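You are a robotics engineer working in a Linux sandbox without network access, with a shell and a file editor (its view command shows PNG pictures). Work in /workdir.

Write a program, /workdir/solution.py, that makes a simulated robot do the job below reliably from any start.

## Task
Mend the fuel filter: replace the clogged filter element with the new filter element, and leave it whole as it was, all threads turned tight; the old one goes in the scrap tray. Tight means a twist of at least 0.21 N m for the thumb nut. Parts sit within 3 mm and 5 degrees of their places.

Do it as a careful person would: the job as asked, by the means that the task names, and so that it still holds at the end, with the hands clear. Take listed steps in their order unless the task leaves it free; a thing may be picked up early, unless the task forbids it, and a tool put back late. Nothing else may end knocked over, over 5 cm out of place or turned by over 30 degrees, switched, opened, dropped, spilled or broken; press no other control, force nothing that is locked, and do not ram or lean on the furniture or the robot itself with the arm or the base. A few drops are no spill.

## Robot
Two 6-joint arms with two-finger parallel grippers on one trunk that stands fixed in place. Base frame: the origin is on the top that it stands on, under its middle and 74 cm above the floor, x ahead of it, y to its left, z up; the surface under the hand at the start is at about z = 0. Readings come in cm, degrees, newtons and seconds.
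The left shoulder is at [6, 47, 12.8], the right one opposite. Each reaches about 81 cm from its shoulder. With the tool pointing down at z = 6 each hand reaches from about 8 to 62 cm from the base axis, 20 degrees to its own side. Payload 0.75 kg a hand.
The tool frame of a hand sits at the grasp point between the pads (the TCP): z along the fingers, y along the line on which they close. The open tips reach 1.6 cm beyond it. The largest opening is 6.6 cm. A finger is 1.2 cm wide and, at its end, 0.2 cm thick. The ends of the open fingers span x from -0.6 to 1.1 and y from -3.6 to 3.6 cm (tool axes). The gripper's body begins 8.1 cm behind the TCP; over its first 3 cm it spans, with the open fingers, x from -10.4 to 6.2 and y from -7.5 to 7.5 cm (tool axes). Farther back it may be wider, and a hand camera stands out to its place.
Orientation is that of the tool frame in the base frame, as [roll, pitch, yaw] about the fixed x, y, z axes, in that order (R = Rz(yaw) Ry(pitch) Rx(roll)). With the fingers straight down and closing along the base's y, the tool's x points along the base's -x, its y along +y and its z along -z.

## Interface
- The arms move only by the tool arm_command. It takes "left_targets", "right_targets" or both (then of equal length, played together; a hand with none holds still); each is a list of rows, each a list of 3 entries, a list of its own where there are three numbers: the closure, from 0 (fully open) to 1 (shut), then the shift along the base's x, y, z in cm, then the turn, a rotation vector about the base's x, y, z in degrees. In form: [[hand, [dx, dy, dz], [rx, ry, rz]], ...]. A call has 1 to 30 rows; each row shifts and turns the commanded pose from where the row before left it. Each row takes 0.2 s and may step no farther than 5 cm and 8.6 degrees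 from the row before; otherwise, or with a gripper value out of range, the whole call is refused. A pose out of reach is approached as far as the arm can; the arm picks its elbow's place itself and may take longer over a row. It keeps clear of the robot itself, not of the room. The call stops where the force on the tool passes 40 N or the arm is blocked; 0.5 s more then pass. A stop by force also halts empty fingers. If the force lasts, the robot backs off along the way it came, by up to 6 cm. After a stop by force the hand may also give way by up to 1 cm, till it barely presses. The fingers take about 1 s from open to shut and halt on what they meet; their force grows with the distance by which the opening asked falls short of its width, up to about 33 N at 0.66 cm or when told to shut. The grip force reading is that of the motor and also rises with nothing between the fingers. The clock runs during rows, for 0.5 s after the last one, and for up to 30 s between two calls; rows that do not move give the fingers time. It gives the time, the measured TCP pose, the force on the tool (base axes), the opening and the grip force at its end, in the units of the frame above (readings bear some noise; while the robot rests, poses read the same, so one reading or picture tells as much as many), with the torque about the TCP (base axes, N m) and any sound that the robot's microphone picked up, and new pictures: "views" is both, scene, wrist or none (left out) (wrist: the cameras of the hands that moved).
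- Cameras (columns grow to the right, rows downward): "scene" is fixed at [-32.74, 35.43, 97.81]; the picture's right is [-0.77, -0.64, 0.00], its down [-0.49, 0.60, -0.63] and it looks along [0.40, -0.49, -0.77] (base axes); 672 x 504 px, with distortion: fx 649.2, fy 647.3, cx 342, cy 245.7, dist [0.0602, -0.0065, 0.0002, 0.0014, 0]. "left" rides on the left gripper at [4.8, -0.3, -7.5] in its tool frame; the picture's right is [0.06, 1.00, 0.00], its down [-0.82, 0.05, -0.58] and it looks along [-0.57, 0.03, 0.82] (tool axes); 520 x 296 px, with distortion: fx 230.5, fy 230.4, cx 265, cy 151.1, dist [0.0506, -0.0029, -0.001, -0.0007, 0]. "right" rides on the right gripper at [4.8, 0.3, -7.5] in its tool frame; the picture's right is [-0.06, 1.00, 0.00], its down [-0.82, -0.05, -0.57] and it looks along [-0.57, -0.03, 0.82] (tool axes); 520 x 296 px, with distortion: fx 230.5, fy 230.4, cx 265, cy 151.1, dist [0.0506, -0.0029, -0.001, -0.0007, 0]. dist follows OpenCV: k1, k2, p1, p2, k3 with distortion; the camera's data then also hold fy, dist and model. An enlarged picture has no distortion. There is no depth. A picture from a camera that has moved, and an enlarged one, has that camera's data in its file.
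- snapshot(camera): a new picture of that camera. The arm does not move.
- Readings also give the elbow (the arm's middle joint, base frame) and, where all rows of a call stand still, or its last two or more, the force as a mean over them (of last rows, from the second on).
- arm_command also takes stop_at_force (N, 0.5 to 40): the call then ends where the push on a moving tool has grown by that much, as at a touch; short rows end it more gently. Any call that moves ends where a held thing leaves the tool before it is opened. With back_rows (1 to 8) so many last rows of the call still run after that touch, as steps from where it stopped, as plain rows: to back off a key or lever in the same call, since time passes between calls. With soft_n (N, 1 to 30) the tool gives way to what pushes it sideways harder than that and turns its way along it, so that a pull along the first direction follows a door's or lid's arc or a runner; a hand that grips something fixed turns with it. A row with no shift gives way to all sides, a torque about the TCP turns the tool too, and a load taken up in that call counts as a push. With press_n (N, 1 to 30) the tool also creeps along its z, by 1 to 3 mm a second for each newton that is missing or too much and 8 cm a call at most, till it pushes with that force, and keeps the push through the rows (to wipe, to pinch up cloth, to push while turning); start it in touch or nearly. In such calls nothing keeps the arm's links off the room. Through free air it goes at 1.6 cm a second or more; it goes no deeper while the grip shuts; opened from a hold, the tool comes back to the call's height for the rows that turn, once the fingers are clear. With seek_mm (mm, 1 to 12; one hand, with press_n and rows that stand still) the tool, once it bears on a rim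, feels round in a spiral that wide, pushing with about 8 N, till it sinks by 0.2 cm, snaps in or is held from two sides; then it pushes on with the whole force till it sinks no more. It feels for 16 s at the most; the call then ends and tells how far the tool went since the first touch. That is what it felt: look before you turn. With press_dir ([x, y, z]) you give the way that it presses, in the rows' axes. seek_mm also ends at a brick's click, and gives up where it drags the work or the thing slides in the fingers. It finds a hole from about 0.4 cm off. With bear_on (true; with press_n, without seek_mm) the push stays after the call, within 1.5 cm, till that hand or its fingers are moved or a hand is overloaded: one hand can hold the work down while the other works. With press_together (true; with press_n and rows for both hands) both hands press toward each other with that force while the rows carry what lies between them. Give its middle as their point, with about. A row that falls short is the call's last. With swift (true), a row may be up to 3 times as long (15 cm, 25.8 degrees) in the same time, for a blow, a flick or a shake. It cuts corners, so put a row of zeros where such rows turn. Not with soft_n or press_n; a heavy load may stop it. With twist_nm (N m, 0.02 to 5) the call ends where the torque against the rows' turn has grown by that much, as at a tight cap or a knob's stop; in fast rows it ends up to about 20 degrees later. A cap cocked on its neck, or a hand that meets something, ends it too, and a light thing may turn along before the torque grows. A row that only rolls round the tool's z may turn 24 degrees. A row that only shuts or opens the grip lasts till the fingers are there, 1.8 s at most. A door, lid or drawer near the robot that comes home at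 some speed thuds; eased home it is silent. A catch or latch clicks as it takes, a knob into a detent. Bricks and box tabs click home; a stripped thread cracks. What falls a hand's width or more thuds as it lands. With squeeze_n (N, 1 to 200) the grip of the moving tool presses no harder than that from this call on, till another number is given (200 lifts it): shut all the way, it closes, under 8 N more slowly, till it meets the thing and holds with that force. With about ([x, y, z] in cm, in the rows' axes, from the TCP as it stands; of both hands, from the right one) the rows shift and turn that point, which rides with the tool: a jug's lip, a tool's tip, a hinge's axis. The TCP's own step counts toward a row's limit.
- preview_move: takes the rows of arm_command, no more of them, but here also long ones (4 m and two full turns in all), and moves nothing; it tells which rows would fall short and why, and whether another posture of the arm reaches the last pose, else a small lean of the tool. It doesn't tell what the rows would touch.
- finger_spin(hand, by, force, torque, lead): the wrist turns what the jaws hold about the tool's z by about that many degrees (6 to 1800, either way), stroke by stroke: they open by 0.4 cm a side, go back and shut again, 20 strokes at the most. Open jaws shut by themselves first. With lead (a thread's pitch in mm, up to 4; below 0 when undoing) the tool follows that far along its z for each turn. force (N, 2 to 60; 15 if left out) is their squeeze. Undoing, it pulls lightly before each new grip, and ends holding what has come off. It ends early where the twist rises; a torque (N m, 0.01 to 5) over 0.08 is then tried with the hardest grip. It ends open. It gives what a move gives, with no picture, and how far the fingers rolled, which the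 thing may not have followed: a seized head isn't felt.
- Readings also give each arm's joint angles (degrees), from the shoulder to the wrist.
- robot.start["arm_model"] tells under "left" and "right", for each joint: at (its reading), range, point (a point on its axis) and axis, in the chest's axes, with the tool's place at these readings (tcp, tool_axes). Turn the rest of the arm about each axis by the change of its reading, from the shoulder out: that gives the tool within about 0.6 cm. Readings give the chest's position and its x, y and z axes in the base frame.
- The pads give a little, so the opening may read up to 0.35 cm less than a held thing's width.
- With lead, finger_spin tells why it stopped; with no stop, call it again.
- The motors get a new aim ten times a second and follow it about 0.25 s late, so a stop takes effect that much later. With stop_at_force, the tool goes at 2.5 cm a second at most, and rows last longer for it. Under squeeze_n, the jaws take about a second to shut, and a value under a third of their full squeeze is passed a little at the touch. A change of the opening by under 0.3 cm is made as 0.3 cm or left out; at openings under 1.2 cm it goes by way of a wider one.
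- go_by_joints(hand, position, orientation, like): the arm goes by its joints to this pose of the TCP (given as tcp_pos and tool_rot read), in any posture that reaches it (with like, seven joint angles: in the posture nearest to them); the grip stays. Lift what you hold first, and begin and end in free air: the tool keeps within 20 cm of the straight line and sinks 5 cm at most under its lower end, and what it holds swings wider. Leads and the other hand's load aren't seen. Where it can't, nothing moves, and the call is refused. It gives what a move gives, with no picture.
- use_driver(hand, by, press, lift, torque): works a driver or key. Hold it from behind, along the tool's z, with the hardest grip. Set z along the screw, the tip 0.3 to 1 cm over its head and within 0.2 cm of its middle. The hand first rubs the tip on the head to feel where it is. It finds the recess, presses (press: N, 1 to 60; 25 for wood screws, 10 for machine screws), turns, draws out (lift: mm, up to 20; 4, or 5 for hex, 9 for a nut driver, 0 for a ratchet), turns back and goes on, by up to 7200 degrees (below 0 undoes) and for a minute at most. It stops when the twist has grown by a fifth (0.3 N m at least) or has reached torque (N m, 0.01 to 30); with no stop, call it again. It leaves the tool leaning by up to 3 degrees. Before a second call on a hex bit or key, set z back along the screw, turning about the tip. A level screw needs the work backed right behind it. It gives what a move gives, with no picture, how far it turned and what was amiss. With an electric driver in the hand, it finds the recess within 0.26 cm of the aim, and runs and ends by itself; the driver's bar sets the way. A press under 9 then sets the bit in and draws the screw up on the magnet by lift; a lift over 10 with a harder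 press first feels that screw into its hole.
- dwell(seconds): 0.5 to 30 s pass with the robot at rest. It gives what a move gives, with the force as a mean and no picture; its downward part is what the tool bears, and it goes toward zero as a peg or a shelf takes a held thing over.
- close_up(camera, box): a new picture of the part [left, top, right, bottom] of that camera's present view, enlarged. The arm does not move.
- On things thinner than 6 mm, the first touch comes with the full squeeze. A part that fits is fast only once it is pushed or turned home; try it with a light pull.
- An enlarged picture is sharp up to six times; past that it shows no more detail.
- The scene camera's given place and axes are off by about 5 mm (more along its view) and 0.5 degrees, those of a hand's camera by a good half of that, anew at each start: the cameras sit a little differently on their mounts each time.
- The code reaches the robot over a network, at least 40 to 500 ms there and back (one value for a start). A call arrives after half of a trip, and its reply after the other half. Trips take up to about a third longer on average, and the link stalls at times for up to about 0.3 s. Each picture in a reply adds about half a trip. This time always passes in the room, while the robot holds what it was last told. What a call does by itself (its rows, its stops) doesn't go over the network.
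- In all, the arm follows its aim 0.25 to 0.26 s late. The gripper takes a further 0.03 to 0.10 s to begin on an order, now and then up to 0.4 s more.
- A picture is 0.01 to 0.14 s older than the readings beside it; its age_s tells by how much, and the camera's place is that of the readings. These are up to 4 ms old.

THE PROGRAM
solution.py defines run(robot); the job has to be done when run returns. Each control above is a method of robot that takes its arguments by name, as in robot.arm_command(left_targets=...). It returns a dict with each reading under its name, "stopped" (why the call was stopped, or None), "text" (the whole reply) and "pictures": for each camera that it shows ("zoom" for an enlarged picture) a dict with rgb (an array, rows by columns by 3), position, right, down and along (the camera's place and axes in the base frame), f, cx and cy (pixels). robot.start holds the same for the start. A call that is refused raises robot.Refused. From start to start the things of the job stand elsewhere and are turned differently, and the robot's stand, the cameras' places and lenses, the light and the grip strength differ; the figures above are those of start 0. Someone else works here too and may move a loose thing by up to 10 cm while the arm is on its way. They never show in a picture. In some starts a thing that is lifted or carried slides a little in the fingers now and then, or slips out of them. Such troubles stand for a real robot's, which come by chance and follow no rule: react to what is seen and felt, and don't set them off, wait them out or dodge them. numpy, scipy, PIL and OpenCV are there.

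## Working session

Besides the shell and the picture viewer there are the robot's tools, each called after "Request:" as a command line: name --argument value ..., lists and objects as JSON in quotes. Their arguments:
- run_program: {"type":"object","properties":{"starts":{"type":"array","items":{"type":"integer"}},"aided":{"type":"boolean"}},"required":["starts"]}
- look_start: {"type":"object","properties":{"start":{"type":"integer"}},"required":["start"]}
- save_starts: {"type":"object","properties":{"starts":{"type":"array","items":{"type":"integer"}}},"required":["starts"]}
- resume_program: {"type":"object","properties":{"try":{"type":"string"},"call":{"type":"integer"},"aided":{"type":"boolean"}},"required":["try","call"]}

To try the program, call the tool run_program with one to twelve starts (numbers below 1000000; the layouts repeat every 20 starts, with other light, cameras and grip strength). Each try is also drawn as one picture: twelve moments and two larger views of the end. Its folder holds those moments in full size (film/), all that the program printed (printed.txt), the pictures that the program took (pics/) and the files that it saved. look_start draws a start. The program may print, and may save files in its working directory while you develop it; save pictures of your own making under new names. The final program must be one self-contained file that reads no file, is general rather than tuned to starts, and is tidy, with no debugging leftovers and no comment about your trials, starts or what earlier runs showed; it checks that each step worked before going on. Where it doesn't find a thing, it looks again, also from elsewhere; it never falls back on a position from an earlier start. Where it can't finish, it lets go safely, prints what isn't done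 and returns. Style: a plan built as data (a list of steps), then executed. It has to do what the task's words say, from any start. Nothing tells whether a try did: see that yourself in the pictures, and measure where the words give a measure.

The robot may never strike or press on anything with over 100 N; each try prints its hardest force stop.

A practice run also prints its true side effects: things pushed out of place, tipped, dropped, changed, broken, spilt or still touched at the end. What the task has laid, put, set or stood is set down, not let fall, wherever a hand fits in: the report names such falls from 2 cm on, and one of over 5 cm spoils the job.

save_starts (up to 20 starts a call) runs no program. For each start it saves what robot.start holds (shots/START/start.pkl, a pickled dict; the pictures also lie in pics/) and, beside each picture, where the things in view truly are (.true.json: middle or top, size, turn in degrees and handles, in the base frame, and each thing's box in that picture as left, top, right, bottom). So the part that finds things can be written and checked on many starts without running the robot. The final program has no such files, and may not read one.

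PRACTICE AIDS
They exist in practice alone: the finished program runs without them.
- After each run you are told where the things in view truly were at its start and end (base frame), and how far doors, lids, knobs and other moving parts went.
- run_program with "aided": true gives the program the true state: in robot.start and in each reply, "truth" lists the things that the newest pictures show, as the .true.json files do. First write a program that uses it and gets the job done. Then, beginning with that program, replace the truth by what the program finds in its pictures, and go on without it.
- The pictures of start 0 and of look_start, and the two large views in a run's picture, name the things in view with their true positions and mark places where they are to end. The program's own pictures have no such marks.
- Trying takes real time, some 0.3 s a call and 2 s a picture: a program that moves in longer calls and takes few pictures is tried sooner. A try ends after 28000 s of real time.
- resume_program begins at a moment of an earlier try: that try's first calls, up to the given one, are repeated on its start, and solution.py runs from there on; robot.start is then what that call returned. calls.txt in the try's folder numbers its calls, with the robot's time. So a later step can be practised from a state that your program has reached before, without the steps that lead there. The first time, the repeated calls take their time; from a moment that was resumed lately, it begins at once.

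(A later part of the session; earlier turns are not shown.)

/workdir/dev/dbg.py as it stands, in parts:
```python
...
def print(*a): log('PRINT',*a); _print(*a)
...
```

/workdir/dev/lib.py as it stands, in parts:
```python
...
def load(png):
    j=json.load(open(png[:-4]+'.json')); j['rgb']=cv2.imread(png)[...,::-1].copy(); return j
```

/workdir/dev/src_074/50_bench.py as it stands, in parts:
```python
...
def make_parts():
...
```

```bash
cd /workdir && cat src/10_head.py src/20_shapes.py src/30_vision.py
```

```text
"""Replace the element of a fuel filter: nut off, cover off, elements swapped, cover on, nut tight.

Lengths are in cm and angles in degrees. Poses are 4 x 4 matrices in the base frame.
"""
from collections import namedtuple
from itertools import product

import cv2
import numpy as np
from numpy.linalg import inv, norm
from scipy.ndimage import maximum_filter1d
from scipy.optimize import least_squares
from scipy.sparse.csgraph import dijkstra
from scipy.spatial.transform import Rotation


class Trouble(Exception):
    """A step did not work out, but may be tried again."""


# ---------------------------------------------------------------- geometry

UP = np.array([0.0, 0.0, 1.0])


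def unit(v):
    return v / (norm(v, axis=-1, keepdims=True) + 1e-12)


def frame(rotation=None, place=(0, 0, 0)):
    pose = np.eye(4)
    pose[:3, 3] = place
    if rotation is not None:
        pose[:3, :3] = rotation
    return pose


def shift(x=0.0, y=0.0, z=0.0):
    return frame(place=(x, y, z))


def turn(x=0.0, y=0.0, z=0.0):
    return frame(cv2.Rodrigues(np.radians(np.array([x, y, z], float)))[0])


def from_vector(v):
    """The pose with this shift and rotation vector."""
    return shift(*v[:3]) @ turn(*v[3:])


def to_vector(pose):
    return np.r_[pose[:3, 3], Rotation.from_matrix(pose[:3, :3]).as_rotvec(degrees=True)]


def change(a, b):
    """The shift and the turn, both in base axes, that lead from pose a to pose b."""
    return to_vector(frame(b[:3, :3] @ a[:3, :3].T, b[:3, 3] - a[:3, 3]))


def changed(pose, v):
    return frame(turn(*v[3:])[:3, :3] @ pose[:3, :3], pose[:3, 3] + v[:3])


def apply(pose, points):
    return np.asarray(points, float) @ pose[:3, :3].T + pose[:3, 3]


def axes_frame(axes, place):
    u, _, vt = np.linalg.svd(np.array(axes, float).T)
    return frame(u @ vt, place)


def bearing(v):
    return np.degrees(np.arctan2(v[1], v[0]))


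def heading(angle):
    return np.array([np.cos(np.radians(angle)), np.sin(np.radians(angle)), 0.0])


def wrap(angle):
    return (angle + 180) % 360 - 180


def lean(pose):
    """The angle between the pose's z and the upright."""
    return np.degrees(np.arccos(np.clip(pose[2, 2], -1, 1)))


def swing(a, b):
    """The least rotation that takes direction a to direction b."""
    return frame(Rotation.align_vectors([b], [a])[0].as_matrix())


def straight(corners, pace):
    """Poses along straight lines through the corners, the first left out, at most pace cm or 7 degrees apart."""
    poses = []
    for a, b in zip(corners, corners[1:]):
        step = change(a, b)
        count = int(max(norm(step[:3]) / pace, norm(step[3:]) / 7)) + 1
        poses += [changed(a, step * (k + 1) / count) for k in range(count)]
    return poses


def apart(a, b):
    """The level distance between two poses."""
    return norm(a[:2, 3] - b[:2, 3])


def yaw_of(pose):
    """The bearing square to the pose's y: for a hand, the way that its camera looks."""
    return bearing(pose[:2, 1]) - 90


def hand_pose(place, yaw, tilt=0.0):
    """Fingers down, the camera looking toward yaw, the tips raised that way by tilt."""
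    return shift(*place) @ turn(z=yaw) @ turn(y=180 - tilt)


# ---------------------------------------------------------------- shapes

# What an edge looks like, going from inside a shape to outside it.
DARK, BRASS, BRIGHT, EITHER = range(4)
# An edge point is a row: place (3), tangent (3), outward direction (3), tone.


class Lathe:
    """A turned shape. Its profile runs from the top's middle outward and down.

    Each corner is (radius, height, tone of the outline from there on, tone of the ring there).
    A face seen at a slant whose sine is under gloss mirrors the room, and so is outside the outline.
    """

    def __init__(self, *corners, gloss=0.0):
        self.corners, self.gloss = np.array([corner[:2] for corner in corners], float), gloss
        self.outlines = [corner[2] for corner in corners]
        self.rings = [corner[3] if len(corner) > 3 else None for corner in corners]
        self.sides = np.diff(self.corners, axis=0)
        self.normals = unit(np.c_[-self.sides[:, 1], self.sides[:, 0]])
        self.radius, self.height = self.corners.max(0)

    @staticmethod
    def spun(profile, angles):
        """(radial, axial) pairs as vectors at these angles round the axis."""
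        profile = np.broadcast_to(profile, (len(angles), 2))
        return np.c_[profile[:, 0] * np.cos(angles), profile[:, 0] * np.sin(angles), profile[:, 1]]

    def edges(self, eye):
        rows = []
        for k in range(1, len(self.sides)):
            count = max(20, int(38 * np.sqrt(self.corners[k, 0])))
            angles = (np.arange(count) + 0.5) * 2 * np.pi / count
            points = self.spun(self.corners[k], angles)
            before, after = ((unit(eye - points) * self.spun(normal, angles)).sum(1) > self.gloss
                             for normal in self.normals[k - 1:k + 1])
            if self.rings[k] is not None:
                tone, shown = self.rings[k], before | after
                outward = -unit(np.where(after[:, None], self.sides[k], self.sides[k - 1]))
            elif self.outlines[k] is not None and self.normals[k - 1] @ self.sides[k] < 0:
                tone, shown, outward = self.outlines[k], before != after, self.normals[k - 1] + self.normals[k]
            else:
                continue
            tangents = self.spun((1, 0), angles + np.pi / 2)
            rows.append(np.c_[points, tangents, self.spun(outward, angles), np.full(count, tone)][shown])
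        for corner, side, normal, tone in zip(self.corners, self.sides, self.normals, self.outlines):
            if tone is None or normal[0] < 0.3 or norm(side) < 0.25:
                continue
            depth = self.gloss / 2 * norm(eye - (0, 0, corner[1])) - normal[1] * (eye[2] - corner[1])
            graze = (corner[0] + depth / normal[0]) / (norm(eye[:2]) + 1e-6)
            if abs(graze) < 0.97:
                count = max(1, int(norm(side) / 0.35))
                along = corner + np.outer((np.arange(count) + 0.5) / count, side)
                for sign in (1, -1):
                    angles = np.full(count, np.arctan2(eye[1], eye[0]) + sign * np.arccos(graze))
                    rows.append(np.c_[self.spun(along, angles), self.spun(unit(side), angles),
                                      self.spun(normal, angles), np.full(count, tone)])
        return np.vstack(rows)

    def hides(self, eye, points):
        length = norm(eye - points, axis=1)
        (x, y, z), (dx, dy, dz) = points.T, unit(eye - points).T
        hidden = np.zeros(len(points), bool)
        for (r0, z0), (r1, z1) in zip(self.corners[:-1], self.corners[1:]):
            if z0 == z1:
                t = (z0 - z) / (dz + 1e-12)
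                radius = np.hypot(x + t * dx, y + t * dy)
                hidden |= (t > 0.06) & (t < length) & (radius >= min(r0, r1)) & (radius <= max(r0, r1))
                continue
            slope = (r1 - r0) / (z1 - z0)
            radius = r0 + slope * (z - z0)
            a = dx * dx + dy * dy - (slope * dz) ** 2 + 1e-12
            b = x * dx + y * dy - radius * slope * dz
            square = b * b - a * (x * x + y * y - radius * radius)
            for sign in (1, -1):
                t = (-b + sign * np.sqrt(np.maximum(square, 0))) / a
                within = (z + t * dz >= min(z0, z1)) & (z + t * dz <= max(z0, z1))
                hidden |= (square > 1e-6) & (t > 0.06) & (t < length) & within
        return hidden


class Flat:
    """A shape given by fixed edges, which hides nothing."""

    def __init__(self, edges):
        self.rows = np.vstack(edges)

    def edges(self, eye):
        return self.rows

    def hides(self, eye, points):
        return np.zeros(len(points), bool)


def straight_edge(a, b, outward, tone, count):
    a, b = np.array(a, float), np.array(b, float)
    points = a + np.outer(np.linspace(0.08, 0.9, count), b - a)
    return np.c_[points, np.tile(np.r_[unit(b - a), outward, tone], (count, 1))]


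class Plate(Flat):
    """The filter's black foot with its four bright bolts."""

    HALF = np.array([6.53, 5.03])

    def __init__(self):
        angles = np.arange(12) * np.pi / 6
        outward, tangents = Lathe.spun((1, 0), angles), Lathe.spun((1, 0), angles + np.pi / 2)
        super().__init__([np.c_[(5.45 * a, 3.95 * b, 0.82) + 0.447 * outward, tangents, outward, np.full(12, BRIGHT)]
                          for a in (1, -1) for b in (1, -1)])

    def edges(self, eye):
        rows = [self.rows]
        for outward in np.array([[1, 0], [0, 1], [-1, 0], [0, -1]]):
            middle, half = outward * self.HALF, outward[::-1] * self.HALF
            z = 0.0 if (eye[:2] - middle) @ outward > 0 else 0.62
            rows.append(straight_edge([*(middle - half), z], [*(middle + half), z], [*outward, 0], DARK, 20))
        return np.vstack(rows)


def finger_edges(width):
    """The outline of both fingertips in the tool frame, as the hand's camera sees it."""
    lines = [((0.6, 0.0, 1.577), (-0.205, 0.0, 1.568), (0, -1, 1)),
             ((-0.205, 0.0, 1.568), (-1.147, 0.265, -0.944), (-1, -1, 0)),
             ((0.808, 0.018, 1.576), (1.219, 0.916, -0.443), (1, 0, 1))]
    gap = np.array([0, width / 2, 0])
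    return Flat([straight_edge((a + gap) * side, (b + gap) * side, outward * side, DARK, 14)
                 for a, b, outward in lines for side in np.array([[1, 1, 1], [1, -1, 1]])])


def element(pleats, caps):
    """pleats is the tone of their outline, and caps that of the end caps against them."""
    return Lathe((0.9, 0, None), (0.9, 8.2, None, BRIGHT), (2.62, 8.2, DARK), (2.7, 8.12, DARK), (2.7, 7.9, caps),
                 (2.6, 7.9, pleats), (2.6, 0.3, None), (2.7, 0.3, caps), (2.7, 0.08, DARK), (2.62, 0, DARK),
                 (0.9, 0, None, DARK), (0.9, 8.2, None))


NUT = Lathe((0.425, 0, None), (0.425, 1.8, None, BRASS), (1.526, 1.8, BRASS), (1.606, 1.72, BRASS),
            (1.606, 0.66, BRASS), (1.526, 0.58, BRASS), (1.0, 0.58, BRASS), (1.0, 0, BRASS, EITHER),
            (0.425, 0, None, DARK), (0.425, 1.8, None))
COVER = Lathe((0.6, 3.6, None), (0.6, 5.72, None), (0.68, 5.8, None, EITHER), (1.5, 5.8, DARK), (1.6, 5.7, DARK),
              (1.6, 4.02, None), (3.55, 4.02, DARK), (3.7, 3.87, DARK), (3.7, 0, DARK), (3.38, 0, None, DARK),
              (3.38, 3.6, None), (0.6, 3.6, None), gloss=0.2)
NEW_ELEMENT, OLD_ELEMENT = element(BRASS, DARK), element(DARK, EITHER)
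BOWL = Lathe((0, 13.9, None), (0.4, 13.9, None), (0.4, 12.2, None), (0.52, 12.2, None), (0.52, 1.8, None),
             (3.05, 1.8, None), (3.05, 7.45, None, BRIGHT), (3.25, 7.45, None), (3.25, 6.7, None),
             (3.83, 6.7, EITHER), (3.83, 1.1, None, DARK), (3.84, 0.65, None), (0, 0.65, None))
PLATE = Plate()

# One finger's bulk in the tool frame, y counted from its pad.
FINGER = np.array([(x * half, y, z) for half, thick, z in ((0.7, 0.25, 1.7), (1.4, 1.2, -1.0), (1.9, 3.2, -4.0))
                   for x in (1, -1) for y in (-0.05, thick)])
# The bulk behind the fingers: the rail with the camera on its near side, the bracket on its far side, the wrist.
PALM = np.array([(x, y, z) for x in (-2.5, 0, 2.5, 6.5) for y in np.linspace(-7.5, 7.5, 7) for z in (-7, -11)] +
                [(x, y, z) for x in (-10.4, -7.8, -5.2) for y in (-3, 0, 3) for z in (-8.1, -11)] +
                [(x, y, z) for x in (-4, 0, 4) for y in (-4, 0, 4) for z in (-11, -15, -19, -23)])
OPEN_WIDTH = 6.6


def hand_bulk(opening):
    return np.vstack([PALM] + [(FINGER + (0, opening / 2, 0)) * (1, side, 1) for side in (1, -1)])


HAND = hand_bulk(OPEN_WIDTH)


# ---------------------------------------------------------------- seeing

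def given_pose(picture):
    return axes_frame([picture["right"], picture["down"], picture["along"]], picture["position"])


class View:
    """A picture, and the pose of the camera that took it."""

    def __init__(self, picture, pose):
        self.rgb, self.pose = picture["rgb"], pose
        self.size = np.array(self.rgb.shape[1::-1])
        self.focal = picture["f"]
        self.matrix = np.array([[picture["f"], 0, picture["cx"]],
                                [0, picture.get("fy", picture["f"]), picture["cy"]], [0, 0, 1]])
        self.distortion = np.array(picture.get("dist", np.zeros(5)), float)
        self.colour = cv2.GaussianBlur(self.rgb.astype(np.float32), (0, 0), 0.8)
        self.tones = np.dstack([self.colour.max(2), self.colour[..., 0] - self.colour[..., 2]])
        self.blind = np.zeros(self.rgb.shape[:2], np.uint8)

    @property
    def eye(self):
        return self.pose[:3, 3]

    def depth(self, points):
        return (np.asarray(points) - self.eye) @ self.pose[:3, 2]

    def pixels(self, points):
        local = (np.asarray(points) - self.eye) @ self.pose[:3, :3]
        x, y = (local[..., k] / np.maximum(local[..., 2], 0.5) for k in (0, 1))
        k1, k2, p1, p2, _ = self.distortion
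        r2 = np.minimum(x * x + y * y, 4.0)
        gain = 1 + k1 * r2 + k2 * r2 * r2
        bent = np.stack([x * gain + 2 * p1 * x * y + p2 * (r2 + 2 * x * x),
                         y * gain + p1 * (r2 + 2 * y * y) + 2 * p2 * x * y], -1)
        return bent * self.matrix.diagonal()[:2] + self.matrix[:2, 2]

    def sample(self, image, pixels):
        pixels = np.asarray(pixels, np.float32)
        grid = pixels if pixels.ndim == 3 else pixels[None]
        values = cv2.remap(image, grid[..., 0], grid[..., 1], cv2.INTER_LINEAR, borderMode=cv2.BORDER_REPLICATE)
        return values if pixels.ndim == 3 else values[0]

    def shows(self, pixels):
        inside = ((pixels > 3) & (pixels < self.size - 4)).all(-1)
        return inside & (self.sample(self.blind, pixels) == 0)

    def paint(self, image, points, value):
        """Fill the hull of these points in an image of the view."""
        hull = cv2.convexHull(np.clip(self.pixels(points), -1e4, 1e4).round().astype(np.int32))
        cv2.fillConvexPoly(image, hull, value)

    def blank(self, points):
        """Disregard what lies behind the hull of these points."""
        self.paint(self.blind, points, 255)


def outline(view, model, pose, others=()):
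    """The edge points of a model (shapes, each at its height) that nothing hides from the camera."""
    eye = apply(inv(pose), view.eye)
    rows = np.vstack([shape.edges(eye - (0, 0, z)) + np.r_[0, 0, z, np.zeros(7)] for shape, z in model])
    for shape, place in [(shape, pose @ shift(z=z)) for shape, z in model] + list(others):
        rows = rows[~shape.hides(apply(inv(place), view.eye), apply(inv(place) @ pose, rows[:, :3]))]
    return rows


def in_picture(view, rows, pose):
    """The pixels of edge points and their outward normals in the picture."""
    pixels, ahead, outside = (view.pixels(apply(pose, rows[:, :3] + 0.01 * step))
                              for step in (0, rows[:, 3:6], rows[:, 6:9]))
    normals = unit(ahead - pixels)[:, ::-1] * (-1, 1)
    return pixels, normals * np.sign(((outside - pixels) * normals).sum(1))[:, None]


def contrast(slopes, tones):
    """How much the changes in brightness and in yellowness speak for an edge of each tone."""
    light, yellow = slopes[..., 0], slopes[..., 1]
    return np.select([tones == DARK, tones == BRIGHT, tones == BRASS], [light, -light, -yellow], abs(light))


def nearest_edges(view, pixels, normals, tones, reach):
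    """For each point, how far along its normal the best edge lies, and how clear that is (0 to 1)."""
    steps = np.arange(-reach - 2, reach + 2.01, 0.5)
    line = pixels[:, None] + steps[None, :, None] * normals[:, None]
    across = (normals[:, ::-1] * (-1, 1))[:, None]
    profile = sum(view.sample(view.tones, line + side * across) for side in (-1.5, 0, 1.5)) / 3
    rise, steps = contrast(profile[:, 4:] - profile[:, :-4], tones[:, None]), steps[3:-3]
    level = np.where(tones[:, None] == BRASS, 30, (profile[:, 5:-1, 0] + profile[:, 1:-5, 0]) / 6 + 8)
    before, middle, after = rise[:, :-2], rise[:, 1:-1], rise[:, 2:]
    clear = np.where((middle >= before) & (middle > after), np.clip(middle / level, 0, 1), 0)
    best = np.arange(len(pixels)), np.argmax(clear * np.exp(-0.5 * (steps / reach) ** 2), 1)
    bend = np.minimum(before[best] - 2 * middle[best] + after[best], -1e-6)
    return steps[best[1]] + 0.25 * np.clip((before[best] - after[best]) / bend, -2, 2), clear[best]


def best_slide(view, rows, pose, span):
    """The slide across the picture, of up to span pixels, that lays an outline best on its edges."""
    stride = max(1.0, span / 22)
    pixels, normals = in_picture(view, rows[::2], pose)
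    smooth = cv2.GaussianBlur(view.tones, (0, 0), max(1.0, stride))
    grid = np.arange(-span, span + 0.01, stride)
    slides = np.stack(np.meshgrid(grid, grid), -1).reshape(-1, 2)
    spots = pixels[None] + slides[:, None]
    slopes = view.sample(smooth, spots + stride * normals) - view.sample(smooth, spots - stride * normals)
    votes = np.clip(contrast(slopes, rows[None, ::2, 9]), -10, 25) * view.shows(spots)
    return slides[np.argmax(votes.sum(1) * (1 - 0.15 * (norm(slides, axis=1) / span) ** 2))]


Fit = namedtuple("Fit", "pose weight support count")


def fit(view, model, pose, freedom, pivot, search=0.0, reach=0.4, others=()):
    """Lay a model's outline on the picture's edges.

    freedom is how far the pose may be off along and about the axes of pivot, a frame given in the pose's own.
    search and reach (cm) bound the first slide of the whole outline and each point's look for its edge.
    support is the share of the points in view that end on an edge.
    """
    start, nothing = pose @ pivot, Fit(pose, np.zeros((6, 6)), 0.0, 0)
    scale = view.focal / max(view.depth(start[:3, 3]), 4.0)
    rows = outline(view, model, pose, others)
    if len(rows) < 12:
        return nothing
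    if search:
        pose = shift(*view.pose[:3, :2] @ best_slide(view, rows, pose, search * scale) / scale) @ pose
    prior = np.diag(1 / np.array(freedom, float) ** 2)
    nudges = [pivot @ from_vector(v) @ inv(pivot) for v in np.eye(6) * 1e-3]
    for span in np.geomspace(max(reach * scale, 2.5), 2.0, 6):
        rows = outline(view, model, pose, others)
        if len(rows) >= 12:
            rows = rows[view.shows(view.pixels(apply(pose, rows[:, :3])))]
        if len(rows) < 12:
            return nothing
        pixels, normals = in_picture(view, rows, pose)
        offsets, clear = nearest_edges(view, pixels, normals, rows[:, 9], span)
        jacobian = np.stack([((view.pixels(apply(pose @ nudge, rows[:, :3])) - pixels) * normals).sum(1) * 1e3
                             for nudge in nudges], 1)
        step, spread = np.zeros(6), max(0.6, span / 4)
        for _ in range(5):
            misses = offsets - jacobian @ step
            weights = np.where(clear > 0.12, clear, 0) / (1 + (misses / spread) ** 2) / (2.5 * spread) ** 2
            weight = jacobian.T @ (weights[:, None] * jacobian)
            step = np.linalg.solve(weight + prior,
                                   jacobian.T @ (weights * offsets) - prior @ to_vector(inv(start) @ pose @ pivot))
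        pose = pose @ pivot @ from_vector(step) @ inv(pivot)
    good = (clear > 0.15) & (abs(misses) < max(1.0, 0.055 * scale))
    return Fit(pose, weight, good.mean(), good.sum())
```

```bash
cd /workdir && cat src/40_arm.py src/45_eyes.py; cat dev/lib.py; ls runs/075_start7017/ runs/075_start7017/pics | head -80
```

```text
# ---------------------------------------------------------------- arms

JOINTS = [0, 1, 3, 4, 5, 6]
LEAST_BEND = 10.0  # the wrist is kept from lining up with the forearm
STILL = np.array([0.06, 0.12, 0.15, 0.12, 0.15, 0.2])


class Arm:
    """One arm, driven in true poses.

    Its joints read off by `offsets`, and friction keeps each `slack` behind its aim.
    Both are learnt while it works.
    """

    def __init__(self, link, side):
        self.link, self.side = link, side
        start = link.reply
        model = start["arm_model"][side]
        chest = axes_frame(start["chest axes"], start["chest position"])
        self.zero = np.array(model["at"])[JOINTS]
        self.limits = np.array(model["range"])[JOINTS]
        self.limits[4, 0] = LEAST_BEND
        self.points = apply(chest, model["point"])[JOINTS]
        self.axes = unit(np.array(model["axis"])[JOINTS] @ chest[:3, :3].T)
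        self.home = chest @ axes_frame(model["tool_axes"], model["tcp"])
        self.shoulder = self.points[1]
        self.wrist = apply(inv(self.home), self.points[4])
        self.span = norm(self.points[2] - self.shoulder) + norm(self.points[4] - self.points[2])
        self.roll_sign = np.sign(self.axes[5] @ self.home[:3, 2])
        self.offsets = np.zeros(6)
        self.slack = np.array([0.25, 0.7, 0.6, 0.2, 0.15, 0.3])
        self.way, self.bias = np.zeros(6), np.zeros(6)
        self.goal, self.moved = self.joints(), np.zeros(6, bool)
        self.mount = self.given_mount = inv(self.reading()) @ given_pose(link.robot.start["pictures"][side])
        self.aim = self.holding(self.joints())
        self.closure, self.emptied, self.hemmed_in = 0.0, False, False

    def value(self, name):
        return np.array(self.link.reply[f"{self.side}_{name}"])

    def reading(self):
        rotation = Rotation.from_euler("xyz", self.value("tool_rot"), degrees=True)
        return frame(rotation.as_matrix(), self.value("tcp_pos"))

    def joints(self):
        """The joint readings, refined by the finer reading of the tool's place."""
        joints = self.value("joint angles")[JOINTS]
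        pose, jacobian = self.chain(joints)
        weights = np.array([10, 10, 10, 1, 1, 1])
        rows = np.r_[jacobian * weights[:, None], np.eye(6)]
        errors = np.r_[change(pose, self.reading()) * weights, np.zeros(6)]
        return joints + np.linalg.lstsq(rows, errors, rcond=None)[0]

    def chain(self, joints):
        """The tool's pose and the arm's Jacobian at these joint angles."""
        pose, axes, points = np.eye(4), [], []
        for axis, point, angle in zip(self.axes, self.points, joints - self.zero):
            axes.append(pose[:3, :3] @ axis)
            points.append(apply(pose, point))
            rotation = cv2.Rodrigues(axis * np.radians(angle))[0]
            pose = pose @ frame(rotation, point - rotation @ point)
        pose = pose @ self.home
        levers = np.radians(np.cross(axes, pose[:3, 3] - np.array(points)))
        return pose, np.c_[levers, axes].T

    def pose(self):
        return self.chain(self.joints() + self.offsets)[0]

    def holding(self, joints):
        """The command under which the arm, sagging at shoulder and elbow, rests at these readings."""
        reach = norm(apply(self.chain(joints)[0], self.wrist)[:2] - self.shoulder[:2])
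        return self.chain(joints - np.array([0, 0.034 * reach - 0.55, 0.7, 0, 0, 0]))[0]

    def facing(self, place):
        return bearing(np.asarray(place)[:2] - self.shoulder[:2])

    def rolled(self):
        """The wrist's roll about the tool's z."""
        return self.joints()[5] * self.roll_sign

    def spare(self, pose):
        """How much farther than to this pose the arm could stretch."""
        return self.span - norm(apply(pose, self.wrist) - self.shoulder)

    def leeway(self, joints):
        """How far the joints are from their limits."""
        return min((joints - self.limits[:, 0]).min(), (self.limits[:, 1] - joints).min())

    def solve(self, pose, near=None):
        """The joint readings at a pose, elbow up, or just short of it at full stretch; None if out of reach."""
        wrist, short = apply(pose, self.wrist), max(0.0, 0.8 - self.spare(pose))
        if short > 2:
            return None
        pose = shift(*short * unit(self.shoulder - wrist)) @ pose
        joints = near
        if near is None:
            waist = wrap(self.facing(wrist) - self.facing(self.points[4])) * self.axes[0, 2]
            joints = np.array([self.zero[0] + waist, 15, 70, 0, 80, 0])
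            joints[5] = to_vector(inv(self.chain(joints)[0]) @ pose)[5] * self.roll_sign
        for _ in range(25):
            reached, jacobian = self.chain(joints + self.offsets)
            error = change(reached, pose)
            if norm(error) < 0.01:
                joints = wrap(joints) if near is None else joints
                return joints if self.leeway(joints) > 2 else None
            step = np.linalg.lstsq(jacobian, error, rcond=None)[0]
            joints = joints + step * min(1.0, 30 / abs(step).max())
        return None

    def play(self, aims, **options):
        """Command these poses, one a row. True if the arm went through all of them."""
        rows = []
        for aim in aims:
            step = change(self.aim, aim)
            count = int(max(norm(step[:3]) / 4.9, norm(step[3:]) / 8.4)) + 1
            rows += [[self.closure, (step[:3] / count).tolist(), (step[3:] / count).tolist()]] * count
            self.aim = aim
        return self.send(rows, **options)

    def send(self, rows, **options):
        for first in range(0, len(rows), 30):
            targets = {f"{self.side}_targets": rows[first:first + 30]}
            reply = self.link.call("arm_command", **targets, **options)
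            self.emptied, self.hemmed_in = "left the tool" in str(reply["stopped"]), "robot's body" in reply["text"]
            if reply["stopped"] or "out of reach" in reply["text"]:
                self.aim = self.holding(self.joints())
                return False
        return True

    def follow(self, poses, **options):
        """Go through these poses, each joint's aim leading it by its slack. True if the arm went through."""
        aims, last = [], self.joints()
        self.goal, self.moved = last, np.zeros(6, bool)
        for pose in poses:
            self.goal = self.solve(pose, self.goal)
            if self.goal is None:
                raise Trouble(f"the {self.side} arm cannot reach {pose[:3, 3].round(1)}")
            moving = abs(self.goal - last) > STILL
            self.way = np.where(moving, np.sign(self.goal - last), self.way)
            last, self.moved = np.where(moving, self.goal, last), self.moved | moving
            aims.append(self.holding(self.goal + self.bias + self.way * self.slack))
        return self.play(aims, **options)

    def learn(self):
        """After a short move through free air, correct slack and bias by where the joints came to rest."""
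        error = np.clip(self.joints() - self.goal, -0.5, 0.5)
        self.slack = np.clip(self.slack - 0.3 * error * self.way * self.moved, 0.05, 1.5)
        self.bias = np.clip(self.bias - 0.3 * error, -0.8, 0.8)

    def relax(self):
        """Stop pushing."""
        self.way = np.zeros(6)
        self.play([self.holding(self.joints() + self.bias)])

    def trim(self):
        """In free air, rock the joints ever less, so that they come to rest on their aim."""
        centre = self.joints() + self.bias
        pose, jacobian = self.chain(centre)
        way = np.sign(np.linalg.solve(jacobian, np.r_[0, 0, 0, heading(self.facing(pose[:3, 3]) + 45)]))
        sizes = [1.0, 1.0, -1.0, -1.0, 0.8, 0.8, -0.65, -0.65, 0.5, 0.5, -0.4, -0.4, 0.2, 0.0]
        through = self.play([self.holding(centre + size * way * (1.6 * self.slack + 0.3)) for size in sizes])
        self.aim, self.way, self.bias = self.holding(self.joints()), np.zeros(6), np.zeros(6)
        return through

    def between(self, start, goal):
        """Poses on the way that the joints take from start to goal."""
        first, last = self.solve(start, self.joints()), self.solve(goal)
        if first is None or last is None:
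            raise Trouble(f"the {self.side} arm cannot reach {goal[:3, 3].round(1)}")
        count = int((abs(last - first) / (3, 3, 4, 6, 6, 7)).max()) + 2
        return [self.chain(joints + self.offsets)[0] for joints in np.linspace(first, last, count)]

    def swung(self, pose, ahead, up):
        """The pose, moved about this far ahead and up by waist and shoulder alone."""
        lever = pose[:3, 3] - self.shoulder
        rise = np.cross(heading(self.facing(apply(pose, self.wrist))), UP) * up / max(norm(lever[:2]), 15)
        sweep = -UP * np.sign(lever[1]) * ahead / max(abs(lever[1]), 15)
        rotation = turn(*np.degrees(sweep)) @ turn(*np.degrees(rise))
        return shift(*self.shoulder) @ rotation @ shift(*-self.shoulder) @ pose

    def grip(self, width):
        """Set the fingers to this opening; 0 shuts them. Returns the opening that they end at."""
        self.closure = float(np.clip(1 - width / OPEN_WIDTH, 0, 1))
        self.play([self.aim] * 2)
        return float(self.value("width"))

    def roll(self, angle, pace=23.0, rest=0, **options):
        """Roll about the tool's own axis, then stand still for some rows. True if the arm went through."""
        count = int(abs(angle) / pace) + 1
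        rows = [[self.closure, [0, 0, 0], (self.aim[:3, 2] * angle / count).tolist()]] * count
        self.aim = self.aim @ turn(z=angle)
        return self.send(rows + [[self.closure, [0, 0, 0], [0, 0, 0]]] * rest, **options)


# ---------------------------------------------------------------- cameras

class Link:
    """The robot, with its newest readings."""

    def __init__(self, robot):
        self.robot, self.reply = robot, dict(robot.start)

    def call(self, name, **arguments):
        try:
            reply = getattr(self.robot, name)(**arguments)
        except self.robot.Refused as refusal:
            raise Trouble(f"{name} was refused: {refusal}") from refusal
        self.reply.update(reply)
        return reply


class Camera:
    """The scene camera, or the one on an arm."""

    def __init__(self, link, arm=None):
        self.link, self.arm, self.name = link, arm, arm.side if arm else "scene"
        self.lens = link.robot.start["pictures"][self.name]
        self.stand = given_pose(self.lens)

    def pose(self):
        return self.arm.pose() @ self.arm.mount if self.arm else self.stand

    def correct(self, seen, true):
        """Swing the fixed camera so that a point that it saw at seen is where it truly is."""
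        eye = self.stand[:3, 3]
        self.stand = shift(*eye) @ swing(seen - eye, true - eye) @ shift(*-eye) @ self.stand

    def view(self, picture, fingers=False):
        view = View(picture, self.pose())
        if self.arm and not fingers:
            for side in (1, -1):
                view.blank(apply(self.arm.pose(), (FINGER + (0, self.arm.value("width") / 2, 0)) * (1, side, 1)))
        return view

    def look(self):
        return self.view(self.link.call("snapshot", camera=self.name)["pictures"][self.name])

    def look_at(self, points, fingers=False):
        """An enlarged picture that holds these points."""
        whole = View(self.lens, self.pose())
        pixels = np.clip(whole.pixels(points), 0, whole.size)
        half = whole.size / 2 * np.clip((np.ptp(pixels, axis=0) / whole.size).max(), 1 / 5, 1)
        middle = np.clip((pixels.min(0) + pixels.max(0)) / 2, half, whole.size - half)
        box = np.r_[middle - half, middle + half].round().astype(int).tolist()
        return self.view(self.link.call("close_up", camera=self.name, box=box)["pictures"]["zoom"], fingers)


def around(pose, radius, low, high):
    """Points that enclose a cylinder about the pose's z."""
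    return apply(pose, drum(radius, low, high))


Sighting = namedtuple("Sighting", "joints seen root")
PIVOT = shift(z=10)  # the point of the filter that its fits turn about


class Calibration:
    """An arm's joint offsets, its camera's mount and the filter's place, from what that camera saw."""

    def __init__(self, arm, filter_pose):
        self.arm, self.filter = arm, filter_pose
        self.first_filter, self.state = filter_pose, np.zeros(15)
        self.of_filter, self.of_fingers = [], []
        self.usual = [arm.solve(hand_pose(arm.shoulder * (1, 1, 0) + r * heading(arm.facing((20, 0))) + (0, 0, 14),
                                          arm.facing((20, 0)))) for r in (35, 50)]

    def sighting(self, view, found, pivot, floor):
        """floor: the doubt, in cm and degrees, that is left however sharp the picture is."""
        doubt = inv(found.weight + 1e-3 * np.eye(6)) + np.diag(np.repeat(floor, 3) ** 2)
        return Sighting(self.arm.joints(), inv(view.pose) @ found.pose @ pivot,
                        np.linalg.cholesky(inv(doubt)).T)

    def add_filter(self, view, found):
        self.of_filter.append(self.sighting(view, found, PIVOT, (0.02, 0.05)))
        self.solve()

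    def add_fingers(self, view, found):
        self.of_fingers.append(self.sighting(view, found, shift(), (0.02, 0.05)))
        self.solve()

    def unpack(self, state):
        place = shift(*state[12:14]) @ self.first_filter @ turn(z=state[14])
        return state[:6], self.arm.given_mount @ from_vector(state[6:12]), place

    def misfit(self, state):
        offsets, mount, place = self.unpack(state)
        chain = self.arm.chain
        parts = [state / np.r_[4, 1, 1, 4, 1, 5, [0.25] * 3, [0.35] * 3, 1.5, 1.5, 10]]
        parts += [change(chain(joints)[0], chain(joints + offsets)[0])[:3] / 0.6 for joints in self.usual]
        parts += [s.root @ to_vector(inv(mount @ s.seen)) for s in self.of_fingers]
        parts += [s.root @ to_vector(inv(chain(s.joints + offsets)[0] @ mount @ s.seen) @ place @ PIVOT)
                  for s in self.of_filter]
        return np.concatenate(parts)

    def solve(self):
        self.state = least_squares(self.misfit, self.state, loss="soft_l1", f_scale=3.0, max_nfev=20).x
        self.arm.offsets, self.arm.mount, self.filter = self.unpack(self.state)




import glob,json,pickle,os,sys
exec(''.join(open(f).read() for f in sorted(glob.glob('/workdir/src/*.py'))))
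np.set_printoptions(precision=2,suppress=True,linewidth=200)
def load(png):
    j=json.load(open(png[:-4]+'.json')); j['rgb']=cv2.imread(png)[...,::-1].copy(); return j
runs/075_start7017/:
calls.txt
film
film.png
pics
printed.txt
solution.py

runs/075_start7017/pics:
000_left.json
000_left.png
000_right.json
000_right.png
000_scene.json
000_scene.png
004_scene.json
004_scene.png
009_right.json
009_right.png
011_zoom.json
011_zoom.png
012_zoom.json
012_zoom.png
015_zoom.json
015_zoom.png
018_zoom.json
018_zoom.png
020_zoom.json
020_zoom.png
021_zoom.json
021_zoom.png
024_right.json
024_right.png
028_right.json
028_right.png
031_right.json
031_right.png
034_scene.json
034_scene.png
037_right.json
037_right.png
041_scene.json
041_scene.png
044_right.json
044_right.png
046_zoom.json
046_zoom.png
049_zoom.json
049_zoom.png
051_zoom.json
051_zoom.png
1001_zoom.json
1001_zoom.png
1009_zoom.json
1009_zoom.png
1014_zoom.json
1014_zoom.png
1118_zoom.json
1118_zoom.png
1120_right.json
1120_right.png
1122_right.json
1122_right.png
142_zoom.json
142_zoom.png
158_zoom.json
158_zoom.png
179_zoom.json
179_zoom.png
194_zoom.json
194_zoom.png
196_right.json
196_right.png
198_right.json
198_right.png
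226_zoom.json
226_zoom.png
250_right.json
250_right.png
252_right.json
```

```bash
cd /workdir && ls runs/075_start7017/pics/*.png | xargs -n1 basename | sort -n | tr '\n' ' '; cat runs/075_start7017/printed.txt; sed -n 1,150p src/35_finding.py | head -10; grep -n "class Part" -A110 src/50_bench.py | head -150
```

```text
000_left.png 000_right.png 000_scene.png 004_scene.png 009_right.png 011_zoom.png 012_zoom.png 015_zoom.png 018_zoom.png 020_zoom.png 021_zoom.png 024_right.png 028_right.png 031_right.png 034_scene.png 037_right.png 041_scene.png 044_right.png 046_zoom.png 049_zoom.png 051_zoom.png 142_zoom.png 158_zoom.png 179_zoom.png 194_zoom.png 196_right.png 198_right.png 226_zoom.png 250_right.png 252_right.png 253_zoom.png 258_zoom.png 260_zoom.png 270_zoom.png 276_zoom.png 323_zoom.png 328_zoom.png 331_zoom.png 341_zoom.png 348_zoom.png 371_zoom.png 397_zoom.png 419_zoom.png 443_zoom.png 467_zoom.png 493_zoom.png 519_zoom.png 544_zoom.png 569_zoom.png 593_zoom.png 618_zoom.png 622_zoom.png 648_zoom.png 672_zoom.png 696_zoom.png 722_zoom.png 747_zoom.png 770_zoom.png 793_zoom.png 817_zoom.png 840_zoom.png 855_zoom.png 878_zoom.png 881_zoom.png 911_zoom.png 937_zoom.png 960_zoom.png 992_zoom.png 996_zoom.png 1001_zoom.png 1009_zoom.png 1014_zoom.png 1118_zoom.png 1120_right.png 1122_right.png put the cover on: the cover does not go onto the stud
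put the cover on: the cover does not go onto the stud
Done: the filter is whole and tight with the new element, and the old one is in the scrap tray.
# ---------------------------------------------------------------- finding things on the table

PLAIN, BLACK, YELLOW, RED, UNSEEN = range(5)
TABLE_LOW, TABLE_HIGH = np.array([-18.0, -72.0]), np.array([66.0, 72.0])


def drum(radius, low, high):
    """Points that enclose a cylinder."""
    angles = np.arange(16) * np.pi / 8
    return np.vstack([Lathe.spun((radius, z), angles) for z in (low, high)])
21:class Part:
22-    """A loose part. Its pose is that of its foot, which rests at the height seat when on the filter.
23-
24-    leans are the angles at which it can rest on the table, and perches the heights at which the filter can catch it.
25-    makeshifts are grips that serve only to get it out of a tight corner.
26-    """
27-
28-    def __init__(self, name, shape, pieces, seat, leans, perches, grips, makeshifts=()):
29-        self.name, self.shape, self.pieces, self.seat = name, shape, pieces, seat
30-        self.leans, self.perches, self.grips, self.makeshifts = leans, perches, grips, makeshifts
31-        self.state, self.pose, self.reversible = ON_FILTER, None, 180 not in leans
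32-        self.play = 1.3 if shape is NUT else 0.5  # how far over its seat it is still on the filter
33-        self.centre = shift(z=shape.height / 2)
34-        self.upright = next(grip for grip in grips if grip.tilt == 0)
35-
36-    def bulk(self, margin=0.0):
37-        radius, height = self.shape.radius + margin, self.shape.height + margin
38-        return np.vstack([drum(radius, -margin, height), drum(radius / 2, -margin, height)])
39-
40-    def middle(self, pose):
41-        return (pose @ self.centre)[:3, 3]
42-
43-    def pivot(self, pose):
44-        """The base's axes at the part's middle, in the part's frame."""
45-        return inv(pose) @ shift(*self.middle(pose))
46-
47-    def alike(self, pose, yaws):
48-        """Poses in which the part looks the same: end for end, or spun about its axis, to these yaws if it stands."""
49-        axis = pose[:3, 2]
50-        if abs(axis[2]) > 0.85:
51-            ways = [heading(yaw) for yaw in yaws]
52-        else:
53-            ways = [side * UP + slope * np.cross(axis, UP) for side in (1, -1) for slope in (0, 0.25, -0.25, 0.5, -0.5)]
54-        return np.array([frame(np.c_[np.cross(y, z), y, z], self.middle(pose)) @ inv(self.centre)
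55-                         for z in ([axis, -axis] if self.reversible else [axis]) for y in unit(np.cross(z, ways))])
56-
57-    def postures(self, lean, step):
58-        """The part at rest at this lean, its middle over the origin, turned round in steps."""
59-        pose = turn(y=lean) @ inv(self.centre)
60-        radii, heights = self.shape.corners.T
61-        pose = shift(z=-apply(pose, np.c_[radii, 0 * radii, heights])[:, 2].min()) @ pose
62-        return [turn(z=yaw) @ pose for yaw in range(0, 180 if self.reversible else 360, step if lean % 180 else 360)]
63-
64-    def rests(self, step):
65-        return [pose for lean in self.leans for pose in self.postures(lean, step)]
66-
67-
68-def make_parts():
69-    slants = range(-70, 71, 10)
70-    by_wall = [grip for side in (1, -1) for grip in grips(1.2, 0.4, (-160, -150, -140, 140, 150, 160, 180), 3.5 * side)]
71-    by_rim = grips(1.05, 3.1, range(-170, 181, 10))
72-    by_faces = [Grip(shift(z=PINCH) @ turn(x=side) @ turn(z=90) @ shift(z=-0.9), 1.75, 90) for side in (90, -90)]
73-    askew = [Grip(shift(z=PINCH) @ inv(hand_pose((0, 0, 0), yaw, tilt)) @ turn(y=90) @ shift(z=-0.9), 1.75, None)
74-             for yaw in range(0, 360, 15) for tilt in range(-30, 51, 10)]
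75-    parts = {"nut": Part("thumb nut", NUT, NUT_PIECES, 12.6, (0, 90, 180), (13.2, 10.8), by_rim + by_faces,
76-                         [grip._replace(opening=4.8) for grip in by_rim + askew]),
77-             "cover": Part("cover", COVER, COVER_PIECES, 6.8, (0, 90, 139.4, 180), (6.8, 10.3),
78-                           grips(4.75, 3.1, slants) + by_wall),
79-             "old": Part("clogged element", OLD_ELEMENT, OLD_PIECES, 1.8, (0, 90), (1.8, 7.45),
80-                         grips(6.8, 5.3, range(-90, 91, 10))),
81-             "new": Part("new element", NEW_ELEMENT, NEW_PIECES, 1.8, (0, 90), (1.8, 7.45),
82-                         grips(6.8, 5.3, range(-90, 91, 10)))}
83-    parts["new"].state = LOST
84-    return parts
85-
86-
87-TRAY_WALL = Part("tray's wall", Lathe((0, TRAY_TOP, None), (0.3, TRAY_TOP, None), (0.3, 0, None)), [], 0, [0], [],
88-                 grips(2.7, 0.2, range(-40, 41, 20)))
89-
90-
91-class Bench:
92-    """What is known of the table and of the things on it. The scene camera's gaze tells its front from its back."""
93-
94-    def __init__(self, gaze):
95-        self.table, self.parts = Table(), make_parts()
96-        self.rear = -1 if gaze[0] < -0.1 else 1
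97-        self.filter, self.tray, self.tray_home = None, None, None
98-        self.fixtures = [(0.0, 0.0, POLE, 8.0)]
99-
100-    def fitted(self, but=None):
101-        """The filter as it stands: its shapes, each at its height."""
102-        return [(PLATE, 0), (BOWL, 0)] + [(part.shape, part.seat) for part in self.parts.values()
103-                                          if part.state == ON_FILTER and part is not but]
104-
105-    def pieces(self):
106-        """The coloured pieces of all that is known, a little enlarged."""
107-        pieces = [(drum(radius + 1, 0, height) + (x, y, 0), BLACK) for x, y, radius, height in self.fixtures]
108-        pieces += [(apply(self.filter, points), colour) for points, colour in
109-                   ((block(6.8, 5.3, 0, 0.6), BLACK), (drum(4.1, 0, 7.5), BLACK), (block(7.2, 1.1, 2, 4.5), YELLOW))]
110-        for part in self.parts.values():
111-            if part.state in (ON_FILTER, LOOSE):
112-                pose = part.pose if part.state == LOOSE else self.filter @ shift(z=part.seat)
113-                pieces += [(apply(pose, part.bulk(0.5)), colour) for _, colour in part.pieces]
114-        return pieces
115-
116-    def behind(self, points):
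117-        """How far points lie behind the filter."""
118-        return self.rear * (np.asarray(points)[..., 0] - self.filter[0, 3])
119-
120-    def on_filter(self, place):
121-        return self.filter is not None and apart(place, self.filter) < 4.5 and place[2, 3] > 1.5
122-
123-    def in_tray(self, point, margin=0.0):
124-        return self.tray is not None and (abs(apply(inv(self.tray), point)[:2]) < TRAY_HALF - margin).all()
125-
126-    def fenced(self, points):
127-        """Whether the tray's wall stands between some of the points."""
128-        if self.tray is None:
129-            return False
130-        low = apply(inv(self.tray), points[points[:, 2] < TRAY_TOP + 0.3])
131-        beyond = (abs(low[:, :2]) - TRAY_HALF).max(1)
```

```bash
cd /workdir && sed -n 1,20p src/50_bench.py; cat > dev/t40.py <<'EOF'
exec(open('/workdir/dev/lib.py').read())
parts=make_parts(); cover=parts['cover']
D='/workdir/runs/075_start7017/pics/'
st=load(D+'000_right.png')
print(st.keys())
print(open('/workdir/runs/075_start7017/calls.txt').read()[:1500])
EOF
python3 dev/t40.py; sed -n 330,352p runs/075_start7017/calls.txt; python3 mont.py 3 1 runs/075_start7017/pics/{331,341,348,618,622,855,878,881,960}_zoom.png
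```

```text
# ---------------------------------------------------------------- the things of the job

ON_FILTER, LOOSE, IN_HAND, LOST = range(4)
STUD_TOP, PLATE_TOP, TRAY_FLOOR, TRAY_TOP = 13.9, 0.62, 0.4, 3.5
TRAY_HALF = np.array([7.3, 6.3])
CRUISE = 10.0  # nothing passes over the table lower than this
BOARD, WALL = 14.0, 39.0  # this far behind the filter, the instruction board or the wall may be met
POLE = 4.5  # the hands keep this far from the axis of the robot's pole
PINCH = 1.2  # where the pads bear, along the tool's z

# hold is the part's pose in the tool frame, and tilt the angle between the hand and the part's axis: None if askew.
Grip = namedtuple("Grip", "hold width tilt opening", defaults=[OPEN_WIDTH])


def grips(height, width, tilts, aside=0.0):
    """The ways to pinch a part at a height. A slanting fingertip is drawn back, so that it reaches no deeper."""
    return [Grip(inv(hand_pose((0, aside, height + 0.38 * np.sin(np.radians(2 * abs(tilt)))), 0, tilt) @
                     shift(z=-PINCH)), width, tilt) for tilt in tilts]


dict_keys(['position', 'right', 'down', 'along', 'f', 'cx', 'cy', 'fy', 'dist', 'model', 'age_s', 'rgb'])
1 2.6 s arm_command
2 5.0 s arm_command
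3 5.1 s snapshot
4 10.6 s arm_command
5 15.6 s arm_command
6 15.6 s snapshot
7 18.9 s arm_command
8 19.0 s close_up
9 19.4 s close_up
10 23.2 s arm_command
11 23.3 s close_up
12 29.2 s arm_command
13 29.3 s close_up
14 33.0 s arm_command
15 33.1 s close_up
16 33.4 s close_up
17 37.9 s arm_command
18 38.0 s snapshot
19 44.6 s arm_command
20 45.6 s arm_command
21 45.7 s snapshot
22 50.1 s arm_command
23 50.3 s snapshot
24 55.5 s arm_command
25 55.6 s snapshot
26 63.0 s arm_command
27 63.1 s snapshot
28 70.5 s arm_command
29 71.2 s arm_command
30 71.3 s snapshot
31 78.9 s arm_command
32 79.0 s snapshot
33 82.8 s arm_command
34 82.8 s close_up
35 87.1 s arm_command
36 87.2 s close_up
37 91.5 s arm_command
38 91.5 s close_up
39 95.5 s arm_command
40 99.7 s arm_command
41 103.1 s arm_command
42 104.1 s arm_command
43 104.9 s arm_command
44 105.6 s arm_command
45 106.4 s arm_command
46 107.2 s arm_command
47 108.2 s arm_command
48 109.0 s arm_command
49 109.7 s arm_command
50 110.5 s arm_command
51 111.2 s arm_command
52 112.0 s arm_command
53 112.8 s arm_command
54 113.6 s arm_command
55 114.3 s arm_command
56 115.5 s arm_command
57 117.5 s arm_command
58 118.3 s arm_command
59 119.0 s arm_command
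60 120.4 s arm_command
61 122.4 s arm_command
62 125.3 s arm_command
63 126.7 s arm_command
64 129.9 s arm_command
65 130.7 s arm_command
66 132.1 s arm_command
67 134.0 s arm_command
68 137.0 s arm_command
69 138.2 s arm_command
70 141.3 s arm_comm
330 481.7 s close_up
331 482.8 s arm_command
332 483.6 s arm_command
333 484.4 s arm_command
334 485.1 s arm_command
335 486.0 s arm_command
336 486.8 s arm_command
337 487.6 s arm_command
338 488.3 s arm_command
339 489.1 s arm_command
340 489.9 s arm_command
341 490.6 s arm_command
342 491.4 s arm_command
343 492.2 s arm_command
344 493.0 s arm_command
345 493.8 s arm_command
346 494.5 s arm_command
347 495.3 s arm_command
348 496.1 s arm_command
349 496.8 s arm_command
350 497.6 s arm_command
351 498.4 s arm_command
352 499.1 s arm_command
```

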